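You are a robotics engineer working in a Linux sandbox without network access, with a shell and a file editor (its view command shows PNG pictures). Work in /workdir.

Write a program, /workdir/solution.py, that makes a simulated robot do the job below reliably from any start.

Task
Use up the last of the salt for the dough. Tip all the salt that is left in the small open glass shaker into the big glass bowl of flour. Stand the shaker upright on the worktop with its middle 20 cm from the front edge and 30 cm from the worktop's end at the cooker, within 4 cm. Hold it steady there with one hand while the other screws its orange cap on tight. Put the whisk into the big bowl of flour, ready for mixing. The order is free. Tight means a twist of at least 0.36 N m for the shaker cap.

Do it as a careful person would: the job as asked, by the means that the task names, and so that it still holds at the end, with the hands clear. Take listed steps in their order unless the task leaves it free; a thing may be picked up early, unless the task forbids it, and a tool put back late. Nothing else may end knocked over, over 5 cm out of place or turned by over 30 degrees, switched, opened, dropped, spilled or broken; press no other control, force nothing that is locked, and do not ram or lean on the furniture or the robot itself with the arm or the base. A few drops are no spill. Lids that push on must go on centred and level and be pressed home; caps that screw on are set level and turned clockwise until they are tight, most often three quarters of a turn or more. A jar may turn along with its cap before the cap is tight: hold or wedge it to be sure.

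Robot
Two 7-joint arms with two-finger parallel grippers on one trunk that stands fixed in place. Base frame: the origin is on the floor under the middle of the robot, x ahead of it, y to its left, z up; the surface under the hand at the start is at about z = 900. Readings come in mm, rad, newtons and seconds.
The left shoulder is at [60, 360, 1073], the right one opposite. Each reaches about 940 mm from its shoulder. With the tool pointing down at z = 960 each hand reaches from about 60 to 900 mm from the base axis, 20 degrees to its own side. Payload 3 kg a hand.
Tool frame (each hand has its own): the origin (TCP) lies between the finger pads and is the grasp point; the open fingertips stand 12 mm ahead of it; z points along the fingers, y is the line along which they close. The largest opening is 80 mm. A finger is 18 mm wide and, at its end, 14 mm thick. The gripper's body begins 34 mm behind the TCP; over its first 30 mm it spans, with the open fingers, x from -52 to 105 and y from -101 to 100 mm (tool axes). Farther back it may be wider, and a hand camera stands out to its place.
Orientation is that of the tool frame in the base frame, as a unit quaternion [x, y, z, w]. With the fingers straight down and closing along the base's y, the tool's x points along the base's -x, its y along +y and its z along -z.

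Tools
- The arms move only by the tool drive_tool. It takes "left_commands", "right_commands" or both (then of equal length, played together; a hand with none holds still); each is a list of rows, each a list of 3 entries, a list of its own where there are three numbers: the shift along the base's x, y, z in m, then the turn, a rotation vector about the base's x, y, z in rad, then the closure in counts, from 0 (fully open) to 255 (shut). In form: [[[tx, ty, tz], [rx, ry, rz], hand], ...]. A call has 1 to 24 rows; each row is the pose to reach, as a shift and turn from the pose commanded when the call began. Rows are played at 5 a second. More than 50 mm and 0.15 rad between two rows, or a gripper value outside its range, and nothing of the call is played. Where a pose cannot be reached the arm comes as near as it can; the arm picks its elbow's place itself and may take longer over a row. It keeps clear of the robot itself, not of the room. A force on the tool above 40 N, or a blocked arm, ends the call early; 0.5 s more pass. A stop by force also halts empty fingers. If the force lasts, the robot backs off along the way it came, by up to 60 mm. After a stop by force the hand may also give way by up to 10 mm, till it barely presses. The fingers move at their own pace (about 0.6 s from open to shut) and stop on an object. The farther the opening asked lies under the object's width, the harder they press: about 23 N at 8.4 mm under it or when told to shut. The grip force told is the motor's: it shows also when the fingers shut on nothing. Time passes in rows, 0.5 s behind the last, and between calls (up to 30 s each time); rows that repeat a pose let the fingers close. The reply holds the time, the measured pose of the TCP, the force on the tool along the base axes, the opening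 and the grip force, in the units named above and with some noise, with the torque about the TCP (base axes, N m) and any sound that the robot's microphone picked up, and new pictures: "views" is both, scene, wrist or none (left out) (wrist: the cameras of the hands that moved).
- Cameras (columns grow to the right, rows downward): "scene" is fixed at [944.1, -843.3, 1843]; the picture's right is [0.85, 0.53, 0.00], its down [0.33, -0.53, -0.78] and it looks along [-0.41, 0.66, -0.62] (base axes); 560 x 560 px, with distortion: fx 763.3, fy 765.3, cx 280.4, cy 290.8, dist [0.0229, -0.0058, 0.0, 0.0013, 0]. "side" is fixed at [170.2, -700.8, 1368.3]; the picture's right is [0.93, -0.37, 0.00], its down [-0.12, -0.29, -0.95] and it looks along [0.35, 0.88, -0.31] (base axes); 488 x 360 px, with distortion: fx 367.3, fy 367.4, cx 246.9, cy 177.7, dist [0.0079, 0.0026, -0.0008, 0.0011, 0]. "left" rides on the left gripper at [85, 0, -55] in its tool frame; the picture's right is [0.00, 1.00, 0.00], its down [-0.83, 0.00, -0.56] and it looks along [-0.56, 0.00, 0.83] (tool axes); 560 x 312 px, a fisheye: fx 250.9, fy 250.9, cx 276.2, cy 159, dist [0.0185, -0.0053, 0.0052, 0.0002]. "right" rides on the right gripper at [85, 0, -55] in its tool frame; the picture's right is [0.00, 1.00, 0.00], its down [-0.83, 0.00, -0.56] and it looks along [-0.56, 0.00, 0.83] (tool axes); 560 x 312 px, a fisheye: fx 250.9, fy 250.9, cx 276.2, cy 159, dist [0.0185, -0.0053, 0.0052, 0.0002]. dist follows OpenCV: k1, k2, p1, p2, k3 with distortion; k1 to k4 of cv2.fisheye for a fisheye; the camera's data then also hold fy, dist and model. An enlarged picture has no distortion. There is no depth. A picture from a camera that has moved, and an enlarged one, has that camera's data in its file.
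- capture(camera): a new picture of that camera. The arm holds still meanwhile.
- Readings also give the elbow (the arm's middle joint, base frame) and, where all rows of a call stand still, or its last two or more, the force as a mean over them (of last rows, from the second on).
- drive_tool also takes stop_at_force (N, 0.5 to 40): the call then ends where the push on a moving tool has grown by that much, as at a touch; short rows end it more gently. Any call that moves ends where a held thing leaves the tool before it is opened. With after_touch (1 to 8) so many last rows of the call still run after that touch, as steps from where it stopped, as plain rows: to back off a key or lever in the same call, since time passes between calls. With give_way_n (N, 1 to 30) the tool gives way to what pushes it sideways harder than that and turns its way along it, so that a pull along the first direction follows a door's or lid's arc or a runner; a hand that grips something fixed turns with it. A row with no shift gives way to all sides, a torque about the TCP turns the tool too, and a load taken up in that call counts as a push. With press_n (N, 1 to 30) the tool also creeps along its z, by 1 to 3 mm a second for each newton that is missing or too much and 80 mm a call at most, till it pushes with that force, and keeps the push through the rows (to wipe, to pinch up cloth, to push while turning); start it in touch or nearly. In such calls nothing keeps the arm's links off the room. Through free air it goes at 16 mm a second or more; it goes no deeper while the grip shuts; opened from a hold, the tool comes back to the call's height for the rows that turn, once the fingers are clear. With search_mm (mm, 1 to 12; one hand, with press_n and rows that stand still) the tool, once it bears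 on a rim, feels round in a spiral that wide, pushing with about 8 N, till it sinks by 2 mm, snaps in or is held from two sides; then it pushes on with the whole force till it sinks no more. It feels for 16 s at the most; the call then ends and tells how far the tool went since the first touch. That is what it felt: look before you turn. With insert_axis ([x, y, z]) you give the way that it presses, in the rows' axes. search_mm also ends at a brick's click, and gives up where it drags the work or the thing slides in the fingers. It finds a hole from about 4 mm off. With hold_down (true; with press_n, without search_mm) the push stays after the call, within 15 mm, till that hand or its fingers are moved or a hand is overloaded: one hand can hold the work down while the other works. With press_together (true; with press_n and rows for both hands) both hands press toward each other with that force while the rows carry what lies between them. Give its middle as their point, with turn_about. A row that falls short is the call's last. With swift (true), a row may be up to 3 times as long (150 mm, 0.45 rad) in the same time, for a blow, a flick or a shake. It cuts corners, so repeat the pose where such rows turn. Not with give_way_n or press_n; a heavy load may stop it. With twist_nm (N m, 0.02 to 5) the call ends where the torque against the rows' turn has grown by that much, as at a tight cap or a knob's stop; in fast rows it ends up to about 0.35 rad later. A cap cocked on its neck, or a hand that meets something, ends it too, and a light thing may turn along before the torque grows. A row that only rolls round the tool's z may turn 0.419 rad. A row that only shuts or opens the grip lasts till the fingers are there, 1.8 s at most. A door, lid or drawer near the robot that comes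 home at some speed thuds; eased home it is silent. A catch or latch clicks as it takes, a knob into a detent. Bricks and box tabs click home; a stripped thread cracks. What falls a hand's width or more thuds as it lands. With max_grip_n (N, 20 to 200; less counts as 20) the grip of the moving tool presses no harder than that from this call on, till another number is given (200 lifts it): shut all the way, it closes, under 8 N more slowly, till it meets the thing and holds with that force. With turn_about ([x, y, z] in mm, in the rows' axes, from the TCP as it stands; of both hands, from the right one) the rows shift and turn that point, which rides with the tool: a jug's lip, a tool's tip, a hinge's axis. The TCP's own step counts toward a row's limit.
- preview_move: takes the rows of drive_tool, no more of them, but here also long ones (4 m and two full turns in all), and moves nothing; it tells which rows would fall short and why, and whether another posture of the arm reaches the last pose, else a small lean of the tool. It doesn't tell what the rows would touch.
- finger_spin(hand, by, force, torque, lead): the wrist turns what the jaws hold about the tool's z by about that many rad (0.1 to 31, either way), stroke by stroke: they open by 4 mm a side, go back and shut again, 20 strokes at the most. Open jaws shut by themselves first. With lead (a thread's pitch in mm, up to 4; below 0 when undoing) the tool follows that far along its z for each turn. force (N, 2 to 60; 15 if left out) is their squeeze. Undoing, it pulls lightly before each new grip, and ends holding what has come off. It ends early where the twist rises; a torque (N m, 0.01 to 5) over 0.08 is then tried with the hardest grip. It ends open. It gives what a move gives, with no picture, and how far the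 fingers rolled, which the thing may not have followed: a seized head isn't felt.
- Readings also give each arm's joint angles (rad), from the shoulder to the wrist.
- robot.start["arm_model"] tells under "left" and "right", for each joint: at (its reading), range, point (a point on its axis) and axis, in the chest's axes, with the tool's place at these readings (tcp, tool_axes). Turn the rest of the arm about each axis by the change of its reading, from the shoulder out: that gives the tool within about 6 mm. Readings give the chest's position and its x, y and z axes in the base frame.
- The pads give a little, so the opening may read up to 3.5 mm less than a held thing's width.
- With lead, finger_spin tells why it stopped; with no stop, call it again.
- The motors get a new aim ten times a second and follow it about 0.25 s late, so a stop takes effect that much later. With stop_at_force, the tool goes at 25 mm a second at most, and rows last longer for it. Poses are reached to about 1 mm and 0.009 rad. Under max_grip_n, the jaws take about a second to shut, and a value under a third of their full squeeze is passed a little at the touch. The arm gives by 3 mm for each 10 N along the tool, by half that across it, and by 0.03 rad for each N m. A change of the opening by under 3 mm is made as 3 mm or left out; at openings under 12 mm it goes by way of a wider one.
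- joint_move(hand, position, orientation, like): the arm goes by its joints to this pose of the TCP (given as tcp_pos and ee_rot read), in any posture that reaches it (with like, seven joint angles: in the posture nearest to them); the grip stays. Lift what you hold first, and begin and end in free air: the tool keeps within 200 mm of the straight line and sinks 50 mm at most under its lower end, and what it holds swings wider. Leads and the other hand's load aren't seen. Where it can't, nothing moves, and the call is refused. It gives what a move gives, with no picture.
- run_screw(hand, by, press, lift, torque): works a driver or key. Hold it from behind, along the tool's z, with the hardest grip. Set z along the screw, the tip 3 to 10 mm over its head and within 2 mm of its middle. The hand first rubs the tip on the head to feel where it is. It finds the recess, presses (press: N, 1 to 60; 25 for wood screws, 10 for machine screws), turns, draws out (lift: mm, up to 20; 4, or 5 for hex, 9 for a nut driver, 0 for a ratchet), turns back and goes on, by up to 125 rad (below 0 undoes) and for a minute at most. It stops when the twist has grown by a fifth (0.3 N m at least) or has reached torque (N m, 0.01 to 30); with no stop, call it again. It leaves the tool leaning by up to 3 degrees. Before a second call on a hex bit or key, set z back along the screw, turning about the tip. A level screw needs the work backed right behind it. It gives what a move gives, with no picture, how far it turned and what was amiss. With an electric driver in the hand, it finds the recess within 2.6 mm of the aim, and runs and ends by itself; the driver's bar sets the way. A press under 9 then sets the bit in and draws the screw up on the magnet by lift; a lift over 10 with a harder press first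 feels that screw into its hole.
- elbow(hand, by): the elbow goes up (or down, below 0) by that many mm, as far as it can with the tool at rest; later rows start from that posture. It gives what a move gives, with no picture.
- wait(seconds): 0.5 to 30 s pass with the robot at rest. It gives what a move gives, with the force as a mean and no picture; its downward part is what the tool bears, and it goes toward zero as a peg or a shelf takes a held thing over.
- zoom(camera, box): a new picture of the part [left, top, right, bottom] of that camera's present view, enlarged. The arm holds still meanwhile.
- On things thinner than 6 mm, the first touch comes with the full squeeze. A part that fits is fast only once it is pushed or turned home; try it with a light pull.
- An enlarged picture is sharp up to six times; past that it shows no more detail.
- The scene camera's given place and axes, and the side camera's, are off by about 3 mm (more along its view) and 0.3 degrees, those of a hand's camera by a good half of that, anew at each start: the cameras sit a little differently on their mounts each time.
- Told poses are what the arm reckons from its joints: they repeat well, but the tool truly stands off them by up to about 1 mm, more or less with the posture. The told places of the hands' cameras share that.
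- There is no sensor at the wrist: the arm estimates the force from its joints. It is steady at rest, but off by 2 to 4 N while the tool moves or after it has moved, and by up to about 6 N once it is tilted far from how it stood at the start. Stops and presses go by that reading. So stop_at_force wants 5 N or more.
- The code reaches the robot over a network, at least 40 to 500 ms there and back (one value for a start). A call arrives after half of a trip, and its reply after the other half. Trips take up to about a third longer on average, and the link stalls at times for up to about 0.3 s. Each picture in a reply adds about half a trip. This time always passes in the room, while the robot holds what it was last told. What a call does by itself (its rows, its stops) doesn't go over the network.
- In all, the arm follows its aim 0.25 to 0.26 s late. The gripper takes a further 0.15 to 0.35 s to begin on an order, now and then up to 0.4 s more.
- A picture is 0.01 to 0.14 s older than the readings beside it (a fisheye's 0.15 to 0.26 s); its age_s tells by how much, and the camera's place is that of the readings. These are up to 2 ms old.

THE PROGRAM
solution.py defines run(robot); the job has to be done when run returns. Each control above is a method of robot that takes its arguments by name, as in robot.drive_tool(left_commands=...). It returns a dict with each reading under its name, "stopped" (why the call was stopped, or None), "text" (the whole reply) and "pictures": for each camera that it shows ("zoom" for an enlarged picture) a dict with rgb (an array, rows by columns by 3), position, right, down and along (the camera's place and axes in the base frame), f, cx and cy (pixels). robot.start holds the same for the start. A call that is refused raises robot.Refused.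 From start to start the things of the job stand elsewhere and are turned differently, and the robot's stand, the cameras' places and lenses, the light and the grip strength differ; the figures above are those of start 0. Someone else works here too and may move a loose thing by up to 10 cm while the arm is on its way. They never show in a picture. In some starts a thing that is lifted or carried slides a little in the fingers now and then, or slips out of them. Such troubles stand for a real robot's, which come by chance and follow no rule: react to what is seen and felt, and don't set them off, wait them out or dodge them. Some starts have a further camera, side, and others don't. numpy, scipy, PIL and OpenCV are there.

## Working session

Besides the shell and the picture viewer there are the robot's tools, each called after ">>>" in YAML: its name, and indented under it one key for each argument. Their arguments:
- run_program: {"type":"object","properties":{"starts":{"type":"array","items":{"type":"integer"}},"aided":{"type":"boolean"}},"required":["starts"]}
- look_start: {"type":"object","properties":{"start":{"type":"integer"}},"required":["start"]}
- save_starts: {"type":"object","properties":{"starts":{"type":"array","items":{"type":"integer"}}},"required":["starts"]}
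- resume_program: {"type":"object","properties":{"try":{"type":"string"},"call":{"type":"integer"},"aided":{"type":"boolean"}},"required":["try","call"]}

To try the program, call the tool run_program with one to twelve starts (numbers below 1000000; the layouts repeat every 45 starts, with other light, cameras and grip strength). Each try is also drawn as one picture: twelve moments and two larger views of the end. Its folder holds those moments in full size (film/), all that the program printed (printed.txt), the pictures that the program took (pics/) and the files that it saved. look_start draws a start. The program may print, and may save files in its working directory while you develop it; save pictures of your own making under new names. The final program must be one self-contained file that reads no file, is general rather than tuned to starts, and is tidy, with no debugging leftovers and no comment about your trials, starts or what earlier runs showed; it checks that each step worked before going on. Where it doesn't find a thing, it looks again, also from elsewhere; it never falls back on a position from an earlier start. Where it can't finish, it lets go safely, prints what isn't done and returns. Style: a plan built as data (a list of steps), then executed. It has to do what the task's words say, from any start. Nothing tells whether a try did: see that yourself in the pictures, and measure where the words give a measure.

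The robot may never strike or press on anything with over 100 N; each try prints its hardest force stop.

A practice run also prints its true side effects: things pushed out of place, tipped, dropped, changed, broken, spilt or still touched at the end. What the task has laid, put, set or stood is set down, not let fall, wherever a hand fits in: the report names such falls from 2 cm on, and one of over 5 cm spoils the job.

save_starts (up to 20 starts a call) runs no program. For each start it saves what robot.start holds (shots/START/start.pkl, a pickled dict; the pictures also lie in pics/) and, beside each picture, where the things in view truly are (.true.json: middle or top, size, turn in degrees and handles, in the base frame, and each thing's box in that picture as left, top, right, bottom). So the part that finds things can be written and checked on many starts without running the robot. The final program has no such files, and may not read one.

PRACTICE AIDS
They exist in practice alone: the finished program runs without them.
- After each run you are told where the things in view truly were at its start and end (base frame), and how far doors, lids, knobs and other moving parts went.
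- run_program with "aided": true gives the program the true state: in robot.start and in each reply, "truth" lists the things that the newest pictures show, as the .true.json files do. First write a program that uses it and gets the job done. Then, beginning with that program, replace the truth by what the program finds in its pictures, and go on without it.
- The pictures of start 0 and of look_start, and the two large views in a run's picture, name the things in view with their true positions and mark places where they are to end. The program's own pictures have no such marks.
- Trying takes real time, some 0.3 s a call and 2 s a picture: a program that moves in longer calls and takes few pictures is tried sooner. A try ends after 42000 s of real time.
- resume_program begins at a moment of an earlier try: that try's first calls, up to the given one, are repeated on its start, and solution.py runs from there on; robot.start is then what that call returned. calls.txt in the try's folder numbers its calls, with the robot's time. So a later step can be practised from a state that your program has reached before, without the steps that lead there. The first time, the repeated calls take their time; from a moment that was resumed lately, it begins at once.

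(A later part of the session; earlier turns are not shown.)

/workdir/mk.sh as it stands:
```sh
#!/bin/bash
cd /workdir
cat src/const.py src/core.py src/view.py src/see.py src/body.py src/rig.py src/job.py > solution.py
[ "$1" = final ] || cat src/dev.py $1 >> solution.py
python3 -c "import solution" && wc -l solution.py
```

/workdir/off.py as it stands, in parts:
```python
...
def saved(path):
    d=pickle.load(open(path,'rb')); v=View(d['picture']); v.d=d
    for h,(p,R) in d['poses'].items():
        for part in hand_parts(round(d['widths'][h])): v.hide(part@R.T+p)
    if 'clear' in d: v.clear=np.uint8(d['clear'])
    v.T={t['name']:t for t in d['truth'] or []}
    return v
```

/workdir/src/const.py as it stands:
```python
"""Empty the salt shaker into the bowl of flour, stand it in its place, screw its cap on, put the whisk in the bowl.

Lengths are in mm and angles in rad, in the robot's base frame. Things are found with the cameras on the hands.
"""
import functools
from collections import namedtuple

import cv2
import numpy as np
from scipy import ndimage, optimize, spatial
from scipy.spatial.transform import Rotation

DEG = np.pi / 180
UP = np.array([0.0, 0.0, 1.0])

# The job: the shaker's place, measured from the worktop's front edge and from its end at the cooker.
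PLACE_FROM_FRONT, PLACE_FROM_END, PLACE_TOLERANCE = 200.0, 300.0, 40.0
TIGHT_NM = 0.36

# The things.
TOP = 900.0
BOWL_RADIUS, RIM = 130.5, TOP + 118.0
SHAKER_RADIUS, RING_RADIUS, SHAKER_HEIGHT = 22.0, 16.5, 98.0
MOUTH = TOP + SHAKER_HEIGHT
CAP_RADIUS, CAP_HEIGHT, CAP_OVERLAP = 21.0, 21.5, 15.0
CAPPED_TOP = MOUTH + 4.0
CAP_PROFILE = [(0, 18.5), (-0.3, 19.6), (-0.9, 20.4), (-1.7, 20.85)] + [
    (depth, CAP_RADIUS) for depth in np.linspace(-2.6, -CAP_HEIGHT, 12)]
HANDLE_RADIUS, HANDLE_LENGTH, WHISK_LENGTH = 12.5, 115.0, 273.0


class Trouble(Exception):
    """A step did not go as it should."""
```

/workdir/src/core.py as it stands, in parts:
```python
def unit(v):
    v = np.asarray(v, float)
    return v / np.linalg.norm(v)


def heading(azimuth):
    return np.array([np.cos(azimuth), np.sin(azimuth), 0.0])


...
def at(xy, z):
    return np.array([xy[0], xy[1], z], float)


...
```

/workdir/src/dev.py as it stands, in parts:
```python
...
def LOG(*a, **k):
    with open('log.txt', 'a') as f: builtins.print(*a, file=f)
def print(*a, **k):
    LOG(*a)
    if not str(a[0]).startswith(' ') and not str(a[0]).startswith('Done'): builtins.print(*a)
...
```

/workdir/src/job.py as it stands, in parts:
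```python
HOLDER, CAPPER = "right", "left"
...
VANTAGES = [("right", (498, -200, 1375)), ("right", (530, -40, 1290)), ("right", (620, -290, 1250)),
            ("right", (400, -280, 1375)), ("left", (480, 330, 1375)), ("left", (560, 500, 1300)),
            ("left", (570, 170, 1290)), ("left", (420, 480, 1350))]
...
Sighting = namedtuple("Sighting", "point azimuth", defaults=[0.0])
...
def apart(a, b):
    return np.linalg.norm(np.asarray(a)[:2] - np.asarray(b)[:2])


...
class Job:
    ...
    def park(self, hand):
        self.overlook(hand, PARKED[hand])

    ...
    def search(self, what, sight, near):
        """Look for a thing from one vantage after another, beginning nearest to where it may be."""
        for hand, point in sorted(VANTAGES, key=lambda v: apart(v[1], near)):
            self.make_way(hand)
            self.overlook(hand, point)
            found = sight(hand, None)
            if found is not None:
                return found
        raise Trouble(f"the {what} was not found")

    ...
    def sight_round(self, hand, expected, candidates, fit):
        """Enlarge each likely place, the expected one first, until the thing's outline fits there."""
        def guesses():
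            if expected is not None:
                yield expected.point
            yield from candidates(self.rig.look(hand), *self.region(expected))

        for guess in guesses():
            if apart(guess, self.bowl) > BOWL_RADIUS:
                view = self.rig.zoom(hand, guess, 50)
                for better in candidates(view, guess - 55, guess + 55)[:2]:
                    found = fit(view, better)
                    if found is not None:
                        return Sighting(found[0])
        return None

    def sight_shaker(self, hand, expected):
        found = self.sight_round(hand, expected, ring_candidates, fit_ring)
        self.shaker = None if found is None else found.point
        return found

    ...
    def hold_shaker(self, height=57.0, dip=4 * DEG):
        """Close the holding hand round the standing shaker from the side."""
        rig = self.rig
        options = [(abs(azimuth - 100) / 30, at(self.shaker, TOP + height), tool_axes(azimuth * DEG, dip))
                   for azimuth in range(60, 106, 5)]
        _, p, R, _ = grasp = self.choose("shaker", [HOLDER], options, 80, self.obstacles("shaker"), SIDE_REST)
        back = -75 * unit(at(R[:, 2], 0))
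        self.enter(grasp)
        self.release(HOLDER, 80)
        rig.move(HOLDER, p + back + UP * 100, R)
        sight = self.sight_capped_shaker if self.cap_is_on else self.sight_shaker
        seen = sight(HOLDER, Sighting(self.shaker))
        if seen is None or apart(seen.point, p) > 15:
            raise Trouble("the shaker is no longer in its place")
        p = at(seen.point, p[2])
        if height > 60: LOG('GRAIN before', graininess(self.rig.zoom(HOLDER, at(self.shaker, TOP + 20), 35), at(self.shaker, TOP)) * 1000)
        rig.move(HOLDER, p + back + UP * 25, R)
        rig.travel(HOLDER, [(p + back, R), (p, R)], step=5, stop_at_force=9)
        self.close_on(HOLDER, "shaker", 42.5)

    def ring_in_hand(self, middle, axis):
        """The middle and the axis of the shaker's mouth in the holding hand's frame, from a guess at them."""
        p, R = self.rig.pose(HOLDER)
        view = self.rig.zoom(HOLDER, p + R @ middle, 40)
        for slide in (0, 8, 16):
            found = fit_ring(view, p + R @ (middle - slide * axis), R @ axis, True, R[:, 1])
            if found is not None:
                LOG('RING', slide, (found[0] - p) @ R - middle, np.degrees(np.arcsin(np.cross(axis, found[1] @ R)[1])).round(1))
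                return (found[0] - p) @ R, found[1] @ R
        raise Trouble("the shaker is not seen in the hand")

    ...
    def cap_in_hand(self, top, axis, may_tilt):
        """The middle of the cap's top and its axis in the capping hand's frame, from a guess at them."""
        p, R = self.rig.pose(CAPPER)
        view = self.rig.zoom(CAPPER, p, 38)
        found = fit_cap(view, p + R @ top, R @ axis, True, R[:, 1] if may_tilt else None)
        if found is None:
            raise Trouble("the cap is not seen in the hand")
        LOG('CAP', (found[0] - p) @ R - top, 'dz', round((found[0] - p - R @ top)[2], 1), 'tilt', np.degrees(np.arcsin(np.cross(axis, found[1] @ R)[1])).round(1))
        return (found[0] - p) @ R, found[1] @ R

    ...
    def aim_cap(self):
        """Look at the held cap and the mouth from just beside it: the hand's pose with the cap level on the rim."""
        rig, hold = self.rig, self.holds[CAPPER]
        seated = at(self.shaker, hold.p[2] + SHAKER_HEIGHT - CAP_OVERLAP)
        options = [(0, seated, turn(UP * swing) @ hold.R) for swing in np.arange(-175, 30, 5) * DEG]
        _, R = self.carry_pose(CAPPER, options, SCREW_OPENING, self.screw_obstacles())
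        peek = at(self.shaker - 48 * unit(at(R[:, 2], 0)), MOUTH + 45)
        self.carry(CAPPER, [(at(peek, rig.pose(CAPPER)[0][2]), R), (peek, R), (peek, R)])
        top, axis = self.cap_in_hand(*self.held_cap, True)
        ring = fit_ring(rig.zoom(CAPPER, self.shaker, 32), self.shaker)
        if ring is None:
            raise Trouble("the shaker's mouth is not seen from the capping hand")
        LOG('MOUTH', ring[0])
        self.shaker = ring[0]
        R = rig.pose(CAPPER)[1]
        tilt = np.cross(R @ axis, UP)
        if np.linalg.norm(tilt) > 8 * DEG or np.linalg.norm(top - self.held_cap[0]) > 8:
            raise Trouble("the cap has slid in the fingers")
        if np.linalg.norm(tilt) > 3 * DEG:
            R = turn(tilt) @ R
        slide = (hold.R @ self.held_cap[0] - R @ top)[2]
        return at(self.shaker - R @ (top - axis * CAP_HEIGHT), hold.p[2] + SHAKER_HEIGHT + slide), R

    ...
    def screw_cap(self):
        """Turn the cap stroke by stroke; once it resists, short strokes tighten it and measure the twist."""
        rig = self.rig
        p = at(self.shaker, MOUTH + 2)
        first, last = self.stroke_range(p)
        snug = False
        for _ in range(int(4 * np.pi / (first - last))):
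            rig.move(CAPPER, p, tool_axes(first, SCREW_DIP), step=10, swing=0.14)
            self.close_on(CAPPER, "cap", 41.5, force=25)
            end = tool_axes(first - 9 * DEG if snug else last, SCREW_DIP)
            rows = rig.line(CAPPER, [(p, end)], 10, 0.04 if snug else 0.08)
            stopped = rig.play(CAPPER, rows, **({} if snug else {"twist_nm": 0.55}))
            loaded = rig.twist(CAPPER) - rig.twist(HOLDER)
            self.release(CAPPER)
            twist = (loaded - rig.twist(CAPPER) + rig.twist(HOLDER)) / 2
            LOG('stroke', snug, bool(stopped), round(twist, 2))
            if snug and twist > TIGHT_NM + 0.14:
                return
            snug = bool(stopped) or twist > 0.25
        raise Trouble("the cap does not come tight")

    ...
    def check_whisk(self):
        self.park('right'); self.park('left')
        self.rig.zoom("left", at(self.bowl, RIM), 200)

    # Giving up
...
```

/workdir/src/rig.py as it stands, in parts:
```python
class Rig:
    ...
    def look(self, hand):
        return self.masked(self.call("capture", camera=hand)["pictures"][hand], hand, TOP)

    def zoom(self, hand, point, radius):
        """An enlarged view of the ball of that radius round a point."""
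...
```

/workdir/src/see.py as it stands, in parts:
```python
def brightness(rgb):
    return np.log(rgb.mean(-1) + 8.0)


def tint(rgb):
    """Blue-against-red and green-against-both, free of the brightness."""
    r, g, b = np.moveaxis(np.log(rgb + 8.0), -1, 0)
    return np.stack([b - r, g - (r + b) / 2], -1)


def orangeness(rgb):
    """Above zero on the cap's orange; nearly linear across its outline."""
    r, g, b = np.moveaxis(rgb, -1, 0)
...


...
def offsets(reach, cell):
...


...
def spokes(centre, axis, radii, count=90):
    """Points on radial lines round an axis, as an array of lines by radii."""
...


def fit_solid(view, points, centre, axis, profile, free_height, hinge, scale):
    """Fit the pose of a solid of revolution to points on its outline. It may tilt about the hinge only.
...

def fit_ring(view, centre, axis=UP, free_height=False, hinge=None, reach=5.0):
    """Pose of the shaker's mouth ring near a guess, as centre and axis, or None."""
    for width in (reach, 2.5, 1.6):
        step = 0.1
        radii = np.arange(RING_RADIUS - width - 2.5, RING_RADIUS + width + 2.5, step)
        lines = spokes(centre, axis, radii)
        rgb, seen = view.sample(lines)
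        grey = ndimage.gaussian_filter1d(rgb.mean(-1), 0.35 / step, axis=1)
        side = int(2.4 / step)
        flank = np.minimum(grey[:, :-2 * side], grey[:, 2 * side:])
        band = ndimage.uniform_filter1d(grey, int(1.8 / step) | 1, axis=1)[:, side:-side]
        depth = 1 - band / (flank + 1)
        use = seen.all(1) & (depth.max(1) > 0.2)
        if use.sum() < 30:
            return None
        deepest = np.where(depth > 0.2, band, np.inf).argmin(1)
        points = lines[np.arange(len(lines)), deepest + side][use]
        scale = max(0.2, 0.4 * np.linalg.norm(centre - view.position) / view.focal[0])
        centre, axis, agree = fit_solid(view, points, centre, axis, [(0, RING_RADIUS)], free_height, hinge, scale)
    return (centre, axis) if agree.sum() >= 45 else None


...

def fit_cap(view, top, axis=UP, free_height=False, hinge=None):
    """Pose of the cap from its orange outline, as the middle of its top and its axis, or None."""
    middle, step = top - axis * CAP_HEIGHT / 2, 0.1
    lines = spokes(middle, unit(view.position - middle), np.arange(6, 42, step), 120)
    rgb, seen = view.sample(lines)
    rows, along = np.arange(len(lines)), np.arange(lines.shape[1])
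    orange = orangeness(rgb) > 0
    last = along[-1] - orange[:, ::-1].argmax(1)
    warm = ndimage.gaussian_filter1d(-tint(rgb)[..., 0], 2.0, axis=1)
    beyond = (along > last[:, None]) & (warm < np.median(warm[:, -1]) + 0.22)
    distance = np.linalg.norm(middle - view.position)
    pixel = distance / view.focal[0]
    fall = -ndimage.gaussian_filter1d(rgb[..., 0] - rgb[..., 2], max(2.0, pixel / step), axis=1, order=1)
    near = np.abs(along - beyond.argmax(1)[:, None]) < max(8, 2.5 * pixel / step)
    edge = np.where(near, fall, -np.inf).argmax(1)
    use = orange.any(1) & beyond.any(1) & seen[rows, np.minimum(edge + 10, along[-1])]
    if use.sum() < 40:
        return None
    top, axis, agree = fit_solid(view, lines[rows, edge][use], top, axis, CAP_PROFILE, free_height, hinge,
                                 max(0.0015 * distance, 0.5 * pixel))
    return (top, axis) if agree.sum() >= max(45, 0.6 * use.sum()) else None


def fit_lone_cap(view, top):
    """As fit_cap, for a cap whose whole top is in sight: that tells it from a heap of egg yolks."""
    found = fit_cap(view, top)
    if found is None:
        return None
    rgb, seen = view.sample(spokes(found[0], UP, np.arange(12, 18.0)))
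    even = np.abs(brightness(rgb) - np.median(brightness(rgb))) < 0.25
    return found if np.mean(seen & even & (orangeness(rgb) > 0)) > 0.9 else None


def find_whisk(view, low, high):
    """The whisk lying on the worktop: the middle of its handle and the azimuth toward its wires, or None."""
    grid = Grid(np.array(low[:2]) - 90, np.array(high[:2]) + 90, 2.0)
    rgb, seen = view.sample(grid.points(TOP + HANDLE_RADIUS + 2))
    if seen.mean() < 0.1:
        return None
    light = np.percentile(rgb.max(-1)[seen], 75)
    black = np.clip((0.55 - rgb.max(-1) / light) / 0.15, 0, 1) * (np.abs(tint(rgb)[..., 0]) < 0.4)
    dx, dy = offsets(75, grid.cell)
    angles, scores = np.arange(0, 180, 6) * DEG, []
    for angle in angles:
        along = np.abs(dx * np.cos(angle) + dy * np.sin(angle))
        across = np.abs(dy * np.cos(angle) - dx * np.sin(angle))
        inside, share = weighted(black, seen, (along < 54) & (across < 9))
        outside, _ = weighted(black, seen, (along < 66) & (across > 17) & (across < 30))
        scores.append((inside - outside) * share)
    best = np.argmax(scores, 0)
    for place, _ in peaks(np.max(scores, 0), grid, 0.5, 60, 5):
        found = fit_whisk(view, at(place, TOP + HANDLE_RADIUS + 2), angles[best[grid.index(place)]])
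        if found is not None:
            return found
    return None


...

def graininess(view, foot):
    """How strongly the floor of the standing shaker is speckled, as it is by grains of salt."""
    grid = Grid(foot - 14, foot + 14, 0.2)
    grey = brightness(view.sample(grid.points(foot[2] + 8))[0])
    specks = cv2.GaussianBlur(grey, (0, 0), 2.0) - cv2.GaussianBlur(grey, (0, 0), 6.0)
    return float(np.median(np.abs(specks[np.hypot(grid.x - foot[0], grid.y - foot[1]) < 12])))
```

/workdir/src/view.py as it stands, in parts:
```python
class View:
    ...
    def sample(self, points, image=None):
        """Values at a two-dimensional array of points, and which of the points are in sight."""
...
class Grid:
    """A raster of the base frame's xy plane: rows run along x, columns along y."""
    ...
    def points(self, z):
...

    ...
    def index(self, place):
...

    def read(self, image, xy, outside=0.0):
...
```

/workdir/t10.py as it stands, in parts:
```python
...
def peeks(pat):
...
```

>>> resume_program:
  try: "017_start6"
  call: 147
  aided: true

```text
start 6: the program ran to its end; ended at 354 s after 45 calls; force stops 0; side effects: salt shaker is still touched; picture: runs/018_start6/film.png
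truly, at the start (base frame, mm): salt shaker middle [784.0, -104.0, 949.0], turned -151.0 degrees; glass mixing bowl middle [573.0, 80.0, 959.0], turned 90.0 degrees; worktop front top [575.0, 300.0, 900.0], turned -90.0 degrees; whisk middle [589.0, 426.0, 922.0], turned -110.0 degrees; shaker cap middle [530.0, -150.0, 911.0], turned -90.0 degrees
truly, at the end (base frame, mm): salt shaker middle [647.0, -146.0, 949.0], turned -157.0 degrees; glass mixing bowl middle [573.0, 80.0, 959.0], turned 90.0 degrees; worktop front top [575.0, 300.0, 900.0], turned -90.0 degrees; whisk middle [589.0, 426.0, 922.0], turned -110.0 degrees; shaker cap middle [647.0, -146.0, 991.0], turned 173.0 degrees; top baking unit drawer middle [684.0, -138.0, 771.0], slid to 0.0 (shut 0.0, open 475.0); kitchen scale tare button middle [752.0, 145.0, 919.0], slid to -0.0 (shut 0.0, open 2.0); second baking unit drawer middle [684.0, -138.0, 629.0], slid to 0.0 (shut 0.0, open 475.0); butter chunk middle [962.0, -306.0, 921.0]; butter chunk middle [957.0, -367.0, 920.0]; egg yolk middle [1034.0, -137.0, 912.0]; egg yolk middle [1039.0, -173.0, 912.0]; butter chunk middle [1015.0, -295.0, 922.0]; butter chunk middle [997.0, -341.0, 917.0]; kitchen scale middle [835.0, 205.0, 909.0], turned -87.0 degrees; butter plate middle [1000.0, -341.0, 912.0], turned -90.0 degrees
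truly, parts that move: kitchen scale tare button slides from 0 (shut) to 2 (open) mm: -0 at the start, -0 to -0 on the way, -0 at the end; top baking unit drawer slides from 0 (shut) to 475 (open) mm: 0 at the start, 0 to 0 on the way, 0 at the end; second baking unit drawer slides from 0 (shut) to 475 (open) mm: 0 at the start, 0 to 0 on the way, 0 at the end; cooker front left knob turns from 180 (shut) to 0 (open) degrees: 180 at the start, 180 to 180 on the way, 180 at the end
[(-160.0, [647.0, -146.0, 991.0]), (-155.0, [647.0, -146.0, 949.0])]
48 az -29.5 (20.8, 35.3) closed (-0.05, 0.11) loaded (-0.26, 0.17) open (-0.05, 0.0) [(-177.0, [647.0, -146.0, 991.0]), (-156.0, [647.0, -146.0, 949.0])] [(-177.0, [647.0, -146.0, 991.0]), (-156.0, [647.0, -146.0, 949.0])]
9 az -21.5 (19.7, 35.3) closed (-0.01, 0.06) loaded (0.35, -0.35) open (-0.04, 0.03) [(-178.0, [648.0, -146.0, 991.0]), (-157.0, [647.0, -146.0, 949.0])] [(-177.0, [647.0, -146.0, 991.0]), (-156.0, [647.0, -146.0, 949.0])]
9 az -22.0 (19.7, 35.1) closed (0.05, 0.05) loaded (0.31, -0.38) open (-0.02, -0.03) [(-178.0, [647.0, -146.0, 991.0]), (-157.0, [647.0, -146.0, 949.0])] [(-178.0, [647.0, -146.0, 991.0]), (-156.0, [647.0, -146.0, 949.0])]
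15 az -26.4 (19.9, 35.4) closed (0.06, -0.03) loaded (0.6, -0.6) open (0.08, -0.06) [(-179.0, [648.0, -146.0, 991.0]), (-157.0, [647.0, -146.0, 950.0])] [(-178.0, [647.0, -146.0, 991.0]), (-156.0, [647.0, -146.0, 949.0])]
15 az -26.7 (19.5, 34.7) closed (0.0, -0.14) loaded (0.53, -0.68) open (-0.03, -0.07) [(-179.0, [648.0, -147.0, 991.0]), (-157.0, [647.0, -146.0, 949.0])] [(-178.0, [647.0, -146.0, 991.0]), (-156.0, [647.0, -146.0, 949.0])]
15 az -26.7 (34.2, 34.9) closed (-0.02, 0.07) loaded (0.6, -0.79) open (0.05, -0.07) [(172.0, [648.0, -147.0, 991.0]), (-157.0, [648.0, -146.0, 949.0])] [(174.0, [647.0, -146.0, 991.0]), (-156.0, [647.0, -146.0, 949.0])]
22 az -33.6 (33.6, 34.6) closed (0.09, -0.11) loaded (0.64, -0.68) open (-0.06, 0.02) [(171.0, [649.0, -148.0, 991.0]), (-158.0, [649.0, -148.0, 949.0])] [(173.0, [647.0, -146.0, 991.0]), (-157.0, [647.0, -146.0, 949.0])]
```

```bash
cd /workdir && python3 - <<'E'
s=open('src/see.py').read()
s=s.replace('''def fit_ring(view, centre, axis=UP, free_height=False, hinge=None, reach=5.0):
    """Pose of the shaker's mouth ring near a guess, as centre and axis, or None."""
    for width in (reach, 2.5, 1.6):''','''def at_height(view, point, z):
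    """A point moved along its line of sight to a known height, or None if its apparent size says otherwise."""
    drop = view.position[2] - z
    if abs(point[2] - z) > 5 + 0.07 * drop:
        return None
    return view.position + (point - view.position) * drop / (view.position[2] - point[2])


def fit_ring(view, centre, axis=UP, hinge=None):
    """Pose of the shaker's mouth ring near a guess, as centre and axis, or None."""
    for width in (5.0, 2.5, 1.6):''')
s=s.replace("[(0, RING_RADIUS)], free_height, hinge, scale)\n    return (centre, axis) if agree.sum() >= 45 else None\n",'''[(0, RING_RADIUS)], True, hinge, scale)
    return (centre, axis) if agree.sum() >= 45 else None


def fit_standing_shaker(view, mouth):
    found = fit_ring(view, mouth)
    return found and at_height(view, found[0], MOUTH)


def fit_mouth(view, centre):
    """The middle of the shaker's mouth seen from close above, from the inner edge of its dark ring, or None."""
    for reach in (6.0, 2.0, 1.2):
        lines = spokes(centre, UP, np.arange(BORE_RADIUS - reach, BORE_RADIUS + reach + 2, 0.1))
        rgb, seen = view.sample(lines)
        grey = brightness(rgb)
        dark_behind = ndimage.uniform_filter1d(grey, 10, axis=1)[:, 12:] < np.median(grey.min(1)) + 0.55
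        fall = -ndimage.gaussian_filter1d(grey, 2.5, axis=1, order=1)[:, :-12] * dark_behind
        use = seen.all(1) & (fall.max(1) > 0.03)
        if use.sum() < 40:
            return None
        edge = lines[np.arange(len(lines)), fall.argmax(1)][use]
        centre, _, agree = fit_solid(view, edge, centre, UP, [(0, BORE_RADIUS)], True, None, 0.2)
    return at_height(view, centre, MOUTH) if agree.sum() >= 55 else None
''')
s=s.replace("def fit_cap(view, top, axis=UP, free_height=False, hinge=None):","def fit_cap(view, top, axis=UP, hinge=None):").replace("CAP_PROFILE, free_height, hinge,\n","CAP_PROFILE, True, hinge,\n")
a=s.index("def fit_lone_cap"); b=s.index("def find_whisk")
s=s[:a]+'''def fit_lone_cap(view, top):
    """The middle of a level cap's top. All of that has to be evenly orange, which egg yolks are not."""
    found = fit_cap(view, top)
    if found is None:
        return None
    rgb, seen = view.sample(spokes(found[0], UP, np.arange(12, 18.0)))
    even = np.abs(brightness(rgb) - np.median(brightness(rgb))) < 0.25
    return at_height(view, found[0], top[2]) if np.mean(seen & even & (orangeness(rgb) > 0)) > 0.9 else None


def blackness(rgb, seen):
    light = np.percentile(rgb.max(-1)[seen], 75)
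    return np.clip((0.55 - rgb.max(-1) / light) / 0.15, 0, 1) * (np.abs(tint(rgb)[..., 0]) < 0.4)


'''+s[b:]
s=s.replace('''    light = np.percentile(rgb.max(-1)[seen], 75)
    black = np.clip((0.55 - rgb.max(-1) / light) / 0.15, 0, 1) * (np.abs(tint(rgb)[..., 0]) < 0.4)
    dx, dy = offsets(75''','''    black = blackness(rgb, seen)
    dx, dy = offsets(75''')
a=s.index("def graininess")
s=s[:a]+'''def handle_in_bowl(view, bowl):
    """How clearly a black handle slopes up from the inside of the bowl and out over its rim, from 0 to 1."""
    grid = Grid(bowl - 190, bowl + 190, 2.0)
    r = np.hypot(grid.x - bowl[0], grid.y - bowl[1])
    rgb, seen = view.sample(grid.points(0) + UP * (RIM + 14 + 0.4 * (np.clip(r, 40, 170) - BOWL_RADIUS))[..., None])
    if seen.mean() < 0.5:
        return 0.0
    black, along, scores = blackness(rgb, seen) * seen, np.arange(-40, 41, 2.0)[:, None], []
    for azimuth in np.arange(0, 360, 3) * DEG:
        for skew in np.arange(-30, 31, 6) * DEG:
            line = bowl + 102 * heading(azimuth) + along * heading(azimuth + skew)
            across = np.array([-26, -22, -5, 0, 5, 22, 26])[:, None, None] * heading(azimuth + skew + np.pi / 2)
            share = grid.read(black, line + across).mean(1)
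            scores.append(share[2:5].mean() - share[[0, 1, 5, 6]].mean())
    return max(scores)


def graininess(view, foot):
    """How much more speckled the floor of the standing shaker is than the worktop beside it. Grains of salt
    make it so; the glass alone only makes streaks along the line of sight."""
    ahead = unit(at(foot - view.position, 0))
    along, across = np.mgrid[-16:12:0.2, -34:34:0.2]
    floor = at(foot, TOP + 8) + along[..., None] * ahead + across[..., None] * np.cross(UP, ahead)
    grey = brightness(view.sample(floor)[0])
    specks = np.abs(ndimage.gaussian_filter(grey, (2, 2.5)) - ndimage.gaussian_filter(grey, (4, 2.5)))
    return np.median(specks[np.abs(across) < 11]) / (np.median(specks[np.abs(across) > 27]) + 3e-4)
'''
open('src/see.py','w').write(s)
s=open('src/const.py').read()
s=s.replace("SHAKER_RADIUS, RING_RADIUS, SHAKER_HEIGHT = 22.0, 16.5, 98.0","SHAKER_RADIUS, RING_RADIUS, BORE_RADIUS, SHAKER_HEIGHT = 22.0, 16.5, 15.55, 98.0")
open('src/const.py','w').write(s)
s=open('src/job.py').read()
s=s.replace("return Sighting(found[0])","return Sighting(found)").replace("ring_candidates, fit_ring)","ring_candidates, fit_standing_shaker)")
s=s.replace("R @ axis, True, R[:, 1])","R @ axis, R[:, 1])").replace("R @ axis, True, R[:, 1] if","R @ axis, R[:, 1] if")
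s=s.replace('''        ring = fit_ring(rig.zoom(CAPPER, self.shaker, 32), self.shaker)
        if ring is None:''','''        mouth = fit_mouth(rig.zoom(CAPPER, self.shaker, 32), self.shaker)
        if mouth is None:''').replace("LOG('MOUTH', ring[0])\n        self.shaker = ring[0]","LOG('MOUTH', mouth)\n        self.shaker = mouth")
s=s.replace("first - 9 * DEG","first - 14 * DEG")
s=s.replace("at(self.shaker, TOP)) * 1000)","self.shaker))")
s=s.replace('''        LOG('GRAIN after', graininess(self.rig.zoom(HOLDER, at(self.shaker, TOP + 20), 35), self.shaker))
''','''        grains = graininess(self.rig.zoom(HOLDER, at(self.shaker, TOP + 20), 35), self.shaker)
        LOG('GRAIN after', grains)
        if grains > 2.3:
            raise Trouble("there is still salt in the shaker")
''')
s=s.replace('''        self.park('right'); self.park('left')
        self.rig.zoom("left", at(self.bowl, RIM), 200)
''','''        def sight(hand, _):
            score = handle_in_bowl(self.rig.look(hand), self.bowl); LOG('HANDLE', score)
            return True if score > 0.55 else None

        self.search("whisk's handle on the bowl's rim", sight, self.bowl + [0, 250, 0])
''')
s=s.replace('''        for hand, point in sorted(VANTAGES, key=lambda v: apart(v[1], near)):
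''','''        for hand, point in sorted((v for v in VANTAGES if v[0] not in self.holds), key=lambda v: apart(v[1], near)):
''')
open('src/job.py','w').write(s)
E
cat > t12.py <<'E'
exec(open('t10.py').read().split("def fit_mouth")[0])
for d,a,b in peeks(['runs/01[6-7]_start*']):
    b.clear[:]=1; c=at(b.T['salt shaker']['centre'],MOUTH); f=fit_mouth(b,c+[2.5,-2.5,0]); print(d,f is not None and f-c)
exec(open('t9.py').read().split('D=[]')[1].split('for P in')[0].join(['D=[]','']))
for k in ('before','after'): print(k,' '.join('%.1f'%graininess(v,c) for d,kk,v,c in D if kk==k))
for d in sorted(glob.glob('runs/017_start*')):
    fs=sorted(glob.glob(d+'/v*.pkl')); v=saved(fs[-1]); bowl=at(v.T['glass mixing bowl']['centre'],TOP); t=time.time()
    print(d,handle_in_bowl(v,bowl),round(time.time()-t,2),[round(handle_in_bowl(saved(f),bowl),2) for f in fs[:3]])
E
python3 t12.py; for d in runs/017_start*; do grep -c 'choose' $d/log.txt; done
```

```text
runs/016_start0 [-0.25  0.85  0.  ]
runs/016_start2 [-0.02  1.27  0.  ]
runs/017_start0 [-0.46  1.03  0.  ]
runs/017_start1 [-0.49  3.28  0.  ]
runs/017_start3 [-0.96 -0.08  0.  ]
runs/017_start3 [0.63 1.57 0.  ]
runs/017_start3 [0.35 1.29 0.  ]
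runs/017_start3 [0.01 1.91 0.  ]
runs/017_start3 [0.18 1.77 0.  ]
runs/017_start4 [-0.26 -2.19  0.  ]
runs/017_start5 [-0.75  0.7   0.  ]
runs/017_start6 [ 1.1  -0.13  0.  ]
before 3.7 5.9 8.6 8.0 3.6 5.5 8.3 3.3 5.7 5.3 4.8 3.7 5.4
after 1.0 0.8 0.9 1.0 0.9 1.0 0.9 1.0 0.8 1.0 0.9
runs/017_start0 0.9527209 0.08 [np.float32(0.05), np.float32(0.44), np.float32(0.06)]
runs/017_start1 0.9595691 0.08 [np.float32(0.07), np.float32(0.08), np.float32(0.05)]
runs/017_start3 0.9150492 0.08 [np.float32(0.2), np.float32(0.12), np.float32(0.2)]
runs/017_start4 0.9212448 0.08 [np.float32(0.04), np.float32(0.17), np.float32(0.05)]
runs/017_start5 0.93060887 0.08 [np.float32(0.04), np.float32(0.08), np.float32(0.16)]
runs/017_start6 0.8754809 0.09 [np.float32(0.06), np.float32(0.08), np.float32(0.08)]
5
5
13
5
5
7
```

```bash
cd /workdir && sed -i 's/grains > 2.3/grains > 2.0/; s/score > 0.55/score > 0.65/' src/job.py && ./mk.sh && grep -E 'choose|TRUE' runs/017_start6/log.txt | cut -c1-100 | head -30
```

```text
1344 solution.py
        TRUE salt shaker ([784.0, -104.0, 949.0], 0, -151.0)
        TRUE glass mixing bowl ([573.0, 80.0, 959.0], 0, 90.0)
        TRUE whisk ([589.0, 426.0, 922.0], 5, -110.0)
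        TRUE shaker cap ([530.0, -150.0, 911.0], 0, -90.0)
    -> choose shaker right [ 783.6 -104.8  974.8] [-45.  70.] [ 0.5  0.6 -0.   0.8 -0.3  1.6 -1.9] r
        TRUE salt shaker ([700.0, -134.0, 949.0], 0, -150.0)
    -> choose shaker right [ 700.5 -135.4  970. ] [-30.  90.] [ 0.3  0.4  0.   1.1 -0.   1.6 -2.3] r
    -> choose shaker right [ 649. -152.  963.] [100.   8.] [-0.2  0.5 -0.2  1.4  1.3  2.1  1.1] room
        TRUE salt shaker ([651.0, -153.0, 949.0], 0, -150.0)
        TRUE salt shaker ([650.0, -153.0, 949.0], 0, -150.0)
        TRUE salt shaker ([650.0, -153.0, 1126.0], 0, -150.0)
        TRUE salt shaker ([602.0, 76.0, 1127.0], 4, -175.0)
        TRUE salt shaker ([648.0, -147.0, 1124.0], 2, -154.0)
        TRUE salt shaker ([648.0, -146.0, 949.0], 0, -155.0)
    -> choose cap left [ 531.2 -151.3  916.7] [40. 65.] [ 1.1  0.6 -0.   0.9 -0.4  1.7 -1.4] room 44
    -> choose cap left [ 530.6 -150.7  916.7] [35. 65.] [ 1.1  0.5 -0.   1.1 -0.4  1.6 -1.5] room 40
    -> choose shaker right [ 647.6 -149.4  957. ] [100.   4.] [-0.2  0.5 -0.2  1.4  1.4  2.1  1.1] r
        TRUE shaker cap ([529.0, -95.0, 1082.0], 0, -180.0)
        TRUE salt shaker ([647.0, -146.0, 949.0], 0, -155.0)
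        TRUE shaker cap ([623.0, -107.0, 1037.0], 1, 175.0)
        TRUE salt shaker ([647.0, -146.0, 949.0], 0, -156.0)
        TRUE shaker cap ([647.0, -146.0, 991.0], 0, -178.0)
    -> choose whisk left [611.  485.7 915. ] [71. 90.] [-0.2  0.   0.   1.7 -0.   1.4 -2.1] room 223
        TRUE whisk ([603.0, 170.0, 1125.0], 5, -110.0)
        TRUE whisk ([579.0, 106.0, 993.0], 21, -110.0)
```

>>> run_program:
  starts: [7,8,9,10,11,12,13,14,15,16]
  aided: true

```text
start 7: the program ran to its end; ended at 345 s after 181 calls; force stops 0; side effects: none; picture: runs/019_start7/film.png
truly, at the start (base frame, mm): salt shaker middle [819.0, 6.0, 949.0], turned 73.0 degrees; glass mixing bowl middle [540.0, 70.0, 959.0], turned -90.0 degrees; worktop front top [475.0, 300.0, 900.0], turned -90.0 degrees; whisk middle [442.0, 463.0, 922.0], turned 47.0 degrees; shaker cap middle [430.0, -150.0, 911.0], turned -90.0 degrees; kitchen scale tare button middle [652.0, 146.0, 919.0], slid to -0.0 (shut 0.0, open 2.0); kitchen scale middle [735.0, 205.0, 909.0], turned -87.0 degrees; teaspoon middle [740.0, 350.0, 907.0], turned 2.0 degrees
truly, at the end (base frame, mm): salt shaker middle [549.0, -167.0, 949.0], turned 53.0 degrees; glass mixing bowl middle [540.0, 70.0, 959.0], turned -90.0 degrees; worktop front top [475.0, 300.0, 900.0], turned -90.0 degrees; whisk middle [542.0, 93.0, 989.0], turned -111.0 degrees; shaker cap middle [549.0, -167.0, 991.0], turned 154.0 degrees
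truly, parts that move: kitchen scale tare button slides from 0 (shut) to 2 (open) mm: -0 at the start, -0 to -0 on the way, -0 at the end; top baking unit drawer slides from 0 (shut) to 475 (open) mm: 0 at the start, 0 to 0 on the way, 0 at the end; second baking unit drawer slides from 0 (shut) to 475 (open) mm: 0 at the start, 0 to 0 on the way, 0 at the end; cooker front left knob turns from 180 (shut) to 0 (open) degrees: 180 at the start, 180 to 180 on the way, 180 at the end; right baking cupboard door turns from 0 (shut) to 108 (open) degrees: 0 at the start, 0 to 0 on the way, 0 at the end

start 8: the program ran to its end; ended at 280 s after 148 calls; force stops 0; side effects: none; picture: runs/019_start8/film.png
truly, at the start (base frame, mm): salt shaker middle [745.0, -157.0, 949.0], turned -145.0 degrees; glass mixing bowl middle [540.0, 70.0, 959.0], turned -90.0 degrees; worktop front top [475.0, 300.0, 900.0], turned -90.0 degrees; whisk middle [568.0, 471.0, 922.0], turned 80.0 degrees
truly, at the end (base frame, mm): salt shaker middle [548.0, -167.0, 949.0], turned -156.0 degrees; glass mixing bowl middle [540.0, 70.0, 959.0], turned -90.0 degrees; worktop front top [475.0, 300.0, 900.0], turned -90.0 degrees; whisk middle [536.0, 99.0, 993.0], turned -92.0 degrees; shaker cap middle [548.0, -167.0, 991.0], turned 154.0 degrees
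truly, parts that move: top baking unit drawer slides from 0 (shut) to 475 (open) mm: 0 at the start, 0 to 0 on the way, 0 at the end; kitchen scale tare button slides from 0 (shut) to 2 (open) mm: -0 at the start, -0 to -0 on the way, -0 at the end; second baking unit drawer slides from 0 (shut) to 475 (open) mm: 0 at the start, 0 to 0 on the way, 0 at the end; cooker front left knob turns from 180 (shut) to 0 (open) degrees: 180 at the start, 180 to 180 on the way, 180 at the end

start 9: the program ran to its end; ended at 493 s after 362 calls; force stops 0; side effects: none; picture: runs/019_start9/film.png
truly, at the start (base frame, mm): salt shaker middle [725.0, -208.0, 949.0], turned 65.0 degrees; glass mixing bowl middle [496.0, 32.0, 959.0], turned -76.0 degrees; worktop front top [525.0, 250.0, 900.0], turned -90.0 degrees; whisk middle [577.0, 391.0, 922.0], turned 72.0 degrees; shaker cap middle [480.0, -200.0, 911.0], turned -90.0 degrees
truly, at the end (base frame, mm): salt shaker middle [601.0, -196.0, 949.0], turned 65.0 degrees; glass mixing bowl middle [496.0, 32.0, 959.0], turned -76.0 degrees; worktop front top [525.0, 250.0, 900.0], turned -90.0 degrees; whisk middle [497.0, 54.0, 991.0], turned -102.0 degrees
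truly, parts that move: kitchen scale tare button slides from 0 (shut) to 2 (open) mm: -0 at the start, -0 to -0 on the way, -0 at the end; top baking unit drawer slides from 0 (shut) to 475 (open) mm: 0 at the start, 0 to 0 on the way, 0 at the end; second baking unit drawer slides from 0 (shut) to 475 (open) mm: 0 at the start, 0 to 0 on the way, 0 at the end; cooker front left knob turns from 180 (shut) to 0 (open) degrees: 180 at the start, 180 to 180 on the way, 180 at the end; right baking cupboard door turns from 0 (shut) to 108 (open) degrees: 0 at the start, 0 to 0 on the way, 0 at the end
While trying to stand the shaker in its place and screw its cap on: the cap does not stay where it is seen.
While trying to stand the shaker in its place and screw its cap on: the cap does not stay where it is seen.
While trying to stand the shaker in its place and screw its cap on: the cap does not stay where it is seen.
While trying to stand the shaker in its place and screw its cap on: the cap does not stay where it is seen.
While trying to stand the shaker in its place and screw its cap on: the cap does not stay where it is seen.
NOT done: stand the shaker in its place and screw its cap on.

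start 10: the program ran to its end; ended at 447 s after 198 calls; force stops 0; side effects: none; picture: runs/019_start10/film.png
truly, at the start (base frame, mm): salt shaker middle [746.0, -226.0, 949.0], turned 32.0 degrees; glass mixing bowl middle [590.0, 20.0, 959.0], turned -90.0 degrees; worktop front top [525.0, 250.0, 900.0], turned -90.0 degrees; whisk middle [575.0, 321.0, 922.0], turned 83.0 degrees; shaker cap middle [480.0, -200.0, 911.0], turned -90.0 degrees
truly, at the end (base frame, mm): salt shaker middle [598.0, -212.0, 949.0], turned 18.0 degrees; glass mixing bowl middle [590.0, 20.0, 959.0], turned -90.0 degrees; worktop front top [525.0, 250.0, 900.0], turned -90.0 degrees; whisk middle [614.0, 118.0, 1009.0], turned 75.0 degrees; shaker cap middle [598.0, -212.0, 991.0], turned 156.0 degrees
truly, parts that move: top baking unit drawer slides from 0 (shut) to 475 (open) mm: 0 at the start, 0 to 0 on the way, 0 at the end; kitchen scale tare button slides from 0 (shut) to 2 (open) mm: -0 at the start, -0 to -0 on the way, -0 at the end; second baking unit drawer slides from 0 (shut) to 475 (open) mm: 0 at the start, 0 to 0 on the way, 0 at the end; cooker front left knob turns from 180 (shut) to 0 (open) degrees: 180 at the start, 180 to 180 on the way, 180 at the end
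While trying to put the whisk into the bowl: the whisk's handle on the bowl's rim was not found.
While trying to put the whisk into the bowl: no hand can get at the whisk.
While trying to put the whisk into the bowl: no hand can get at the whisk.
While trying to put the whisk into the bowl: no hand can get at the whisk.
While trying to put the whisk into the bowl: no hand can get at the whisk.
NOT done: put the whisk into the bowl.

start 11: the program ran to its end; ended at 298 s after 146 calls; force stops 0; side effects: none; picture: runs/019_start11/film.png
truly, at the start (base frame, mm): salt shaker middle [711.0, -17.0, 949.0], turned -81.0 degrees; glass mixing bowl middle [540.0, 70.0, 959.0], turned -90.0 degrees; worktop front top [475.0, 300.0, 900.0], turned -90.0 degrees; whisk middle [490.0, 485.0, 922.0], turned 13.0 degrees; shaker cap middle [430.0, -150.0, 911.0], turned -90.0 degrees
truly, at the end (base frame, mm): salt shaker middle [553.0, -167.0, 949.0], turned -84.0 degrees; glass mixing bowl middle [540.0, 70.0, 959.0], turned -90.0 degrees; worktop front top [475.0, 300.0, 900.0], turned -90.0 degrees; whisk middle [543.0, 93.0, 990.0], turned -110.0 degrees; shaker cap middle [553.0, -167.0, 991.0], turned -175.0 degrees
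truly, parts that move: kitchen scale tare button slides from 0 (shut) to 2 (open) mm: -0 at the start, -0 to -0 on the way, -0 at the end; top baking unit drawer slides from 0 (shut) to 475 (open) mm: 0 at the start, 0 to 0 on the way, 0 at the end; cooker front left knob turns from 180 (shut) to 0 (open) degrees: 180 at the start, 180 to 180 on the way, 180 at the end; right baking cupboard door turns from 0 (shut) to 108 (open) degrees: 0 at the start, 0 to 0 on the way, 0 at the end

start 12: the program ran to its end; ended at 273 s after 147 calls; force stops 0; side effects: none; picture: runs/019_start12/film.png
truly, at the start (base frame, mm): salt shaker middle [714.0, -162.0, 949.0], turned -19.0 degrees; glass mixing bowl middle [590.0, 20.0, 959.0], turned -90.0 degrees; worktop front top [525.0, 250.0, 900.0], turned -90.0 degrees; whisk middle [511.0, 339.0, 922.0], turned 30.0 degrees
truly, at the end (base frame, mm): salt shaker middle [600.0, -213.0, 949.0], turned -40.0 degrees; glass mixing bowl middle [590.0, 20.0, 959.0], turned -90.0 degrees; worktop front top [525.0, 250.0, 900.0], turned -90.0 degrees; whisk middle [591.0, 46.0, 990.0], turned -111.0 degrees; kitchen scale tare button middle [702.0, 95.0, 919.0], slid to -0.0 (shut 0.0, open 2.0); kitchen scale middle [785.0, 155.0, 909.0], turned -87.0 degrees; shaker cap middle [600.0, -213.0, 991.0], turned -176.0 degrees
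truly, parts that move: kitchen scale tare button slides from 0 (shut) to 2 (open) mm: -0 at the start, -0 to -0 on the way, -0 at the end; top baking unit drawer slides from 0 (shut) to 475 (open) mm: 0 at the start, 0 to 0 on the way, 0 at the end; second baking unit drawer slides from 0 (shut) to 475 (open) mm: 0 at the start, 0 to 0 on the way, 0 at the end; cooker front left knob turns from 180 (shut) to 0 (open) degrees: 180 at the start, 180 to 180 on the way, 180 at the end; right baking cupboard door turns from 0 (shut) to 108 (open) degrees: 0 at the start, 0 to 0 on the way, 0 at the end

start 13: the program ran to its end; ended at 300 s after 146 calls; force stops 0; side effects: none; picture: runs/019_start13/film.png
truly, at the start (base frame, mm): salt shaker middle [642.0, -210.0, 949.0], turned -158.0 degrees; glass mixing bowl middle [448.0, 50.0, 959.0], turned -102.0 degrees; worktop front top [475.0, 300.0, 900.0], turned -90.0 degrees; whisk middle [550.0, 509.0, 922.0], turned -89.0 degrees; kitchen scale tare button middle [652.0, 145.0, 919.0], slid to -0.0 (shut 0.0, open 2.0); kitchen scale middle [735.0, 205.0, 909.0], turned -87.0 degrees; shaker cap middle [430.0, -150.0, 911.0], turned -90.0 degrees
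truly, at the end (base frame, mm): salt shaker middle [557.0, -161.0, 949.0], turned -159.0 degrees; glass mixing bowl middle [448.0, 50.0, 959.0], turned -101.0 degrees; worktop front top [475.0, 300.0, 900.0], turned -90.0 degrees; whisk middle [456.0, 71.0, 990.0], turned -110.0 degrees; shaker cap middle [557.0, -161.0, 991.0], turned 165.0 degrees
truly, parts that move: kitchen scale tare button slides from 0 (shut) to 2 (open) mm: -0 at the start, -0 to -0 on the way, -0 at the end; top baking unit drawer slides from 0 (shut) to 475 (open) mm: 0 at the start, 0 to 0 on the way, 0 at the end; second baking unit drawer slides from 0 (shut) to 475 (open) mm: 0 at the start, 0 to 0 on the way, 0 at the end; cooker front left knob turns from 180 (shut) to 0 (open) degrees: 180 at the start, 180 to 180 on the way, 180 at the end

start 14: the program ran to its end; ended at 301 s after 156 calls; force stops 0; side effects: none; picture: runs/019_start14/film.png
truly, at the start (base frame, mm): salt shaker middle [805.0, 96.0, 949.0], turned 26.0 degrees; glass mixing bowl middle [549.0, 102.0, 959.0], turned -102.0 degrees; worktop front top [575.0, 350.0, 900.0], turned -90.0 degrees; whisk middle [595.0, 503.0, 922.0], turned -118.0 degrees; shaker cap middle [530.0, -100.0, 911.0], turned -90.0 degrees
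truly, at the end (base frame, mm): salt shaker middle [654.0, -111.0, 949.0], turned 19.0 degrees; glass mixing bowl middle [549.0, 102.0, 959.0], turned -102.0 degrees; worktop front top [575.0, 350.0, 900.0], turned -90.0 degrees; whisk middle [556.0, 123.0, 991.0], turned -109.0 degrees
truly, parts that move: kitchen scale tare button slides from 0 (shut) to 2 (open) mm: -0 at the start, -0 to -0 on the way, -0 at the end; top baking unit drawer slides from 0 (shut) to 475 (open) mm: 0 at the start, 0 to 0 on the way, 0 at the end; second baking unit drawer slides from 0 (shut) to 475 (open) mm: 0 at the start, 0 to 0 on the way, 0 at the end; cooker front left knob turns from 180 (shut) to 0 (open) degrees: 180 at the start, 180 to 180 on the way, 180 at the end

start 15: the program ran to its end; ended at 386 s after 198 calls; force stops 0; side effects: none; picture: runs/019_start15/film.png
truly, at the start (base frame, mm): salt shaker middle [869.0, -104.0, 949.0], turned -173.0 degrees; glass mixing bowl middle [590.0, 70.0, 959.0], turned -90.0 degrees; worktop front top [525.0, 300.0, 900.0], turned -90.0 degrees; whisk middle [520.0, 361.0, 922.0], turned 91.0 degrees; shaker cap middle [480.0, -150.0, 911.0], turned -90.0 degrees
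truly, at the end (base frame, mm): salt shaker middle [596.0, -164.0, 949.0], turned -155.0 degrees; glass mixing bowl middle [590.0, 70.0, 959.0], turned -90.0 degrees; worktop front top [525.0, 300.0, 900.0], turned -90.0 degrees; whisk middle [621.0, 171.0, 1014.0], turned 71.0 degrees
truly, parts that move: kitchen scale tare button slides from 0 (shut) to 2 (open) mm: -0 at the start, -0 to -0 on the way, -0 at the end; top baking unit drawer slides from 0 (shut) to 475 (open) mm: 0 at the start, 0 to 0 on the way, 0 at the end; second baking unit drawer slides from 0 (shut) to 475 (open) mm: 0 at the start, 0 to 0 on the way, 0 at the end; cooker front left knob turns from 180 (shut) to 0 (open) degrees: 180 at the start, 180 to 180 on the way, 180 at the end; right baking cupboard door turns from 0 (shut) to 108 (open) degrees: 0 at the start, 0 to 0 on the way, 0 at the end
While trying to put the whisk into the bowl: the whisk's handle on the bowl's rim was not found.
While trying to put the whisk into the bowl: no hand can get at the whisk.
While trying to put the whisk into the bowl: no hand can get at the whisk.
While trying to put the whisk into the bowl: no hand can get at the whisk.
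While trying to put the whisk into the bowl: no hand can get at the whisk.
NOT done: put the whisk into the bowl.

start 16: the program ran to its end; ended at 345 s after 169 calls; force stops 0; side effects: none; picture: runs/019_start16/film.png
truly, at the start (base frame, mm): salt shaker middle [851.0, -74.0, 949.0], turned -133.0 degrees; glass mixing bowl middle [505.0, 98.0, 959.0], turned 89.0 degrees; worktop front top [525.0, 300.0, 900.0], turned -90.0 degrees; whisk middle [544.0, 439.0, 922.0], turned 27.0 degrees; shaker cap middle [480.0, -150.0, 911.0], turned -90.0 degrees
truly, at the end (base frame, mm): salt shaker middle [595.0, -152.0, 949.0], turned -140.0 degrees; glass mixing bowl middle [505.0, 98.0, 959.0], turned 89.0 degrees; worktop front top [525.0, 300.0, 900.0], turned -90.0 degrees; whisk middle [510.0, 122.0, 991.0], turned -108.0 degrees
truly, parts that move: kitchen scale tare button slides from 0 (shut) to 2 (open) mm: -0 at the start, -0 to -0 on the way, -0 at the end; top baking unit drawer slides from 0 (shut) to 475 (open) mm: 0 at the start, 0 to 0 on the way, 0 at the end; second baking unit drawer slides from 0 (shut) to 475 (open) mm: 0 at the start, 0 to 0 on the way, 0 at the end; cooker front left knob turns from 180 (shut) to 0 (open) degrees: 180 at the start, 180 to 180 on the way, 180 at the end; right baking cupboard door turns from 0 (shut) to 108 (open) degrees: 0 at the start, 0 to 0 on the way, 0 at the end
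```

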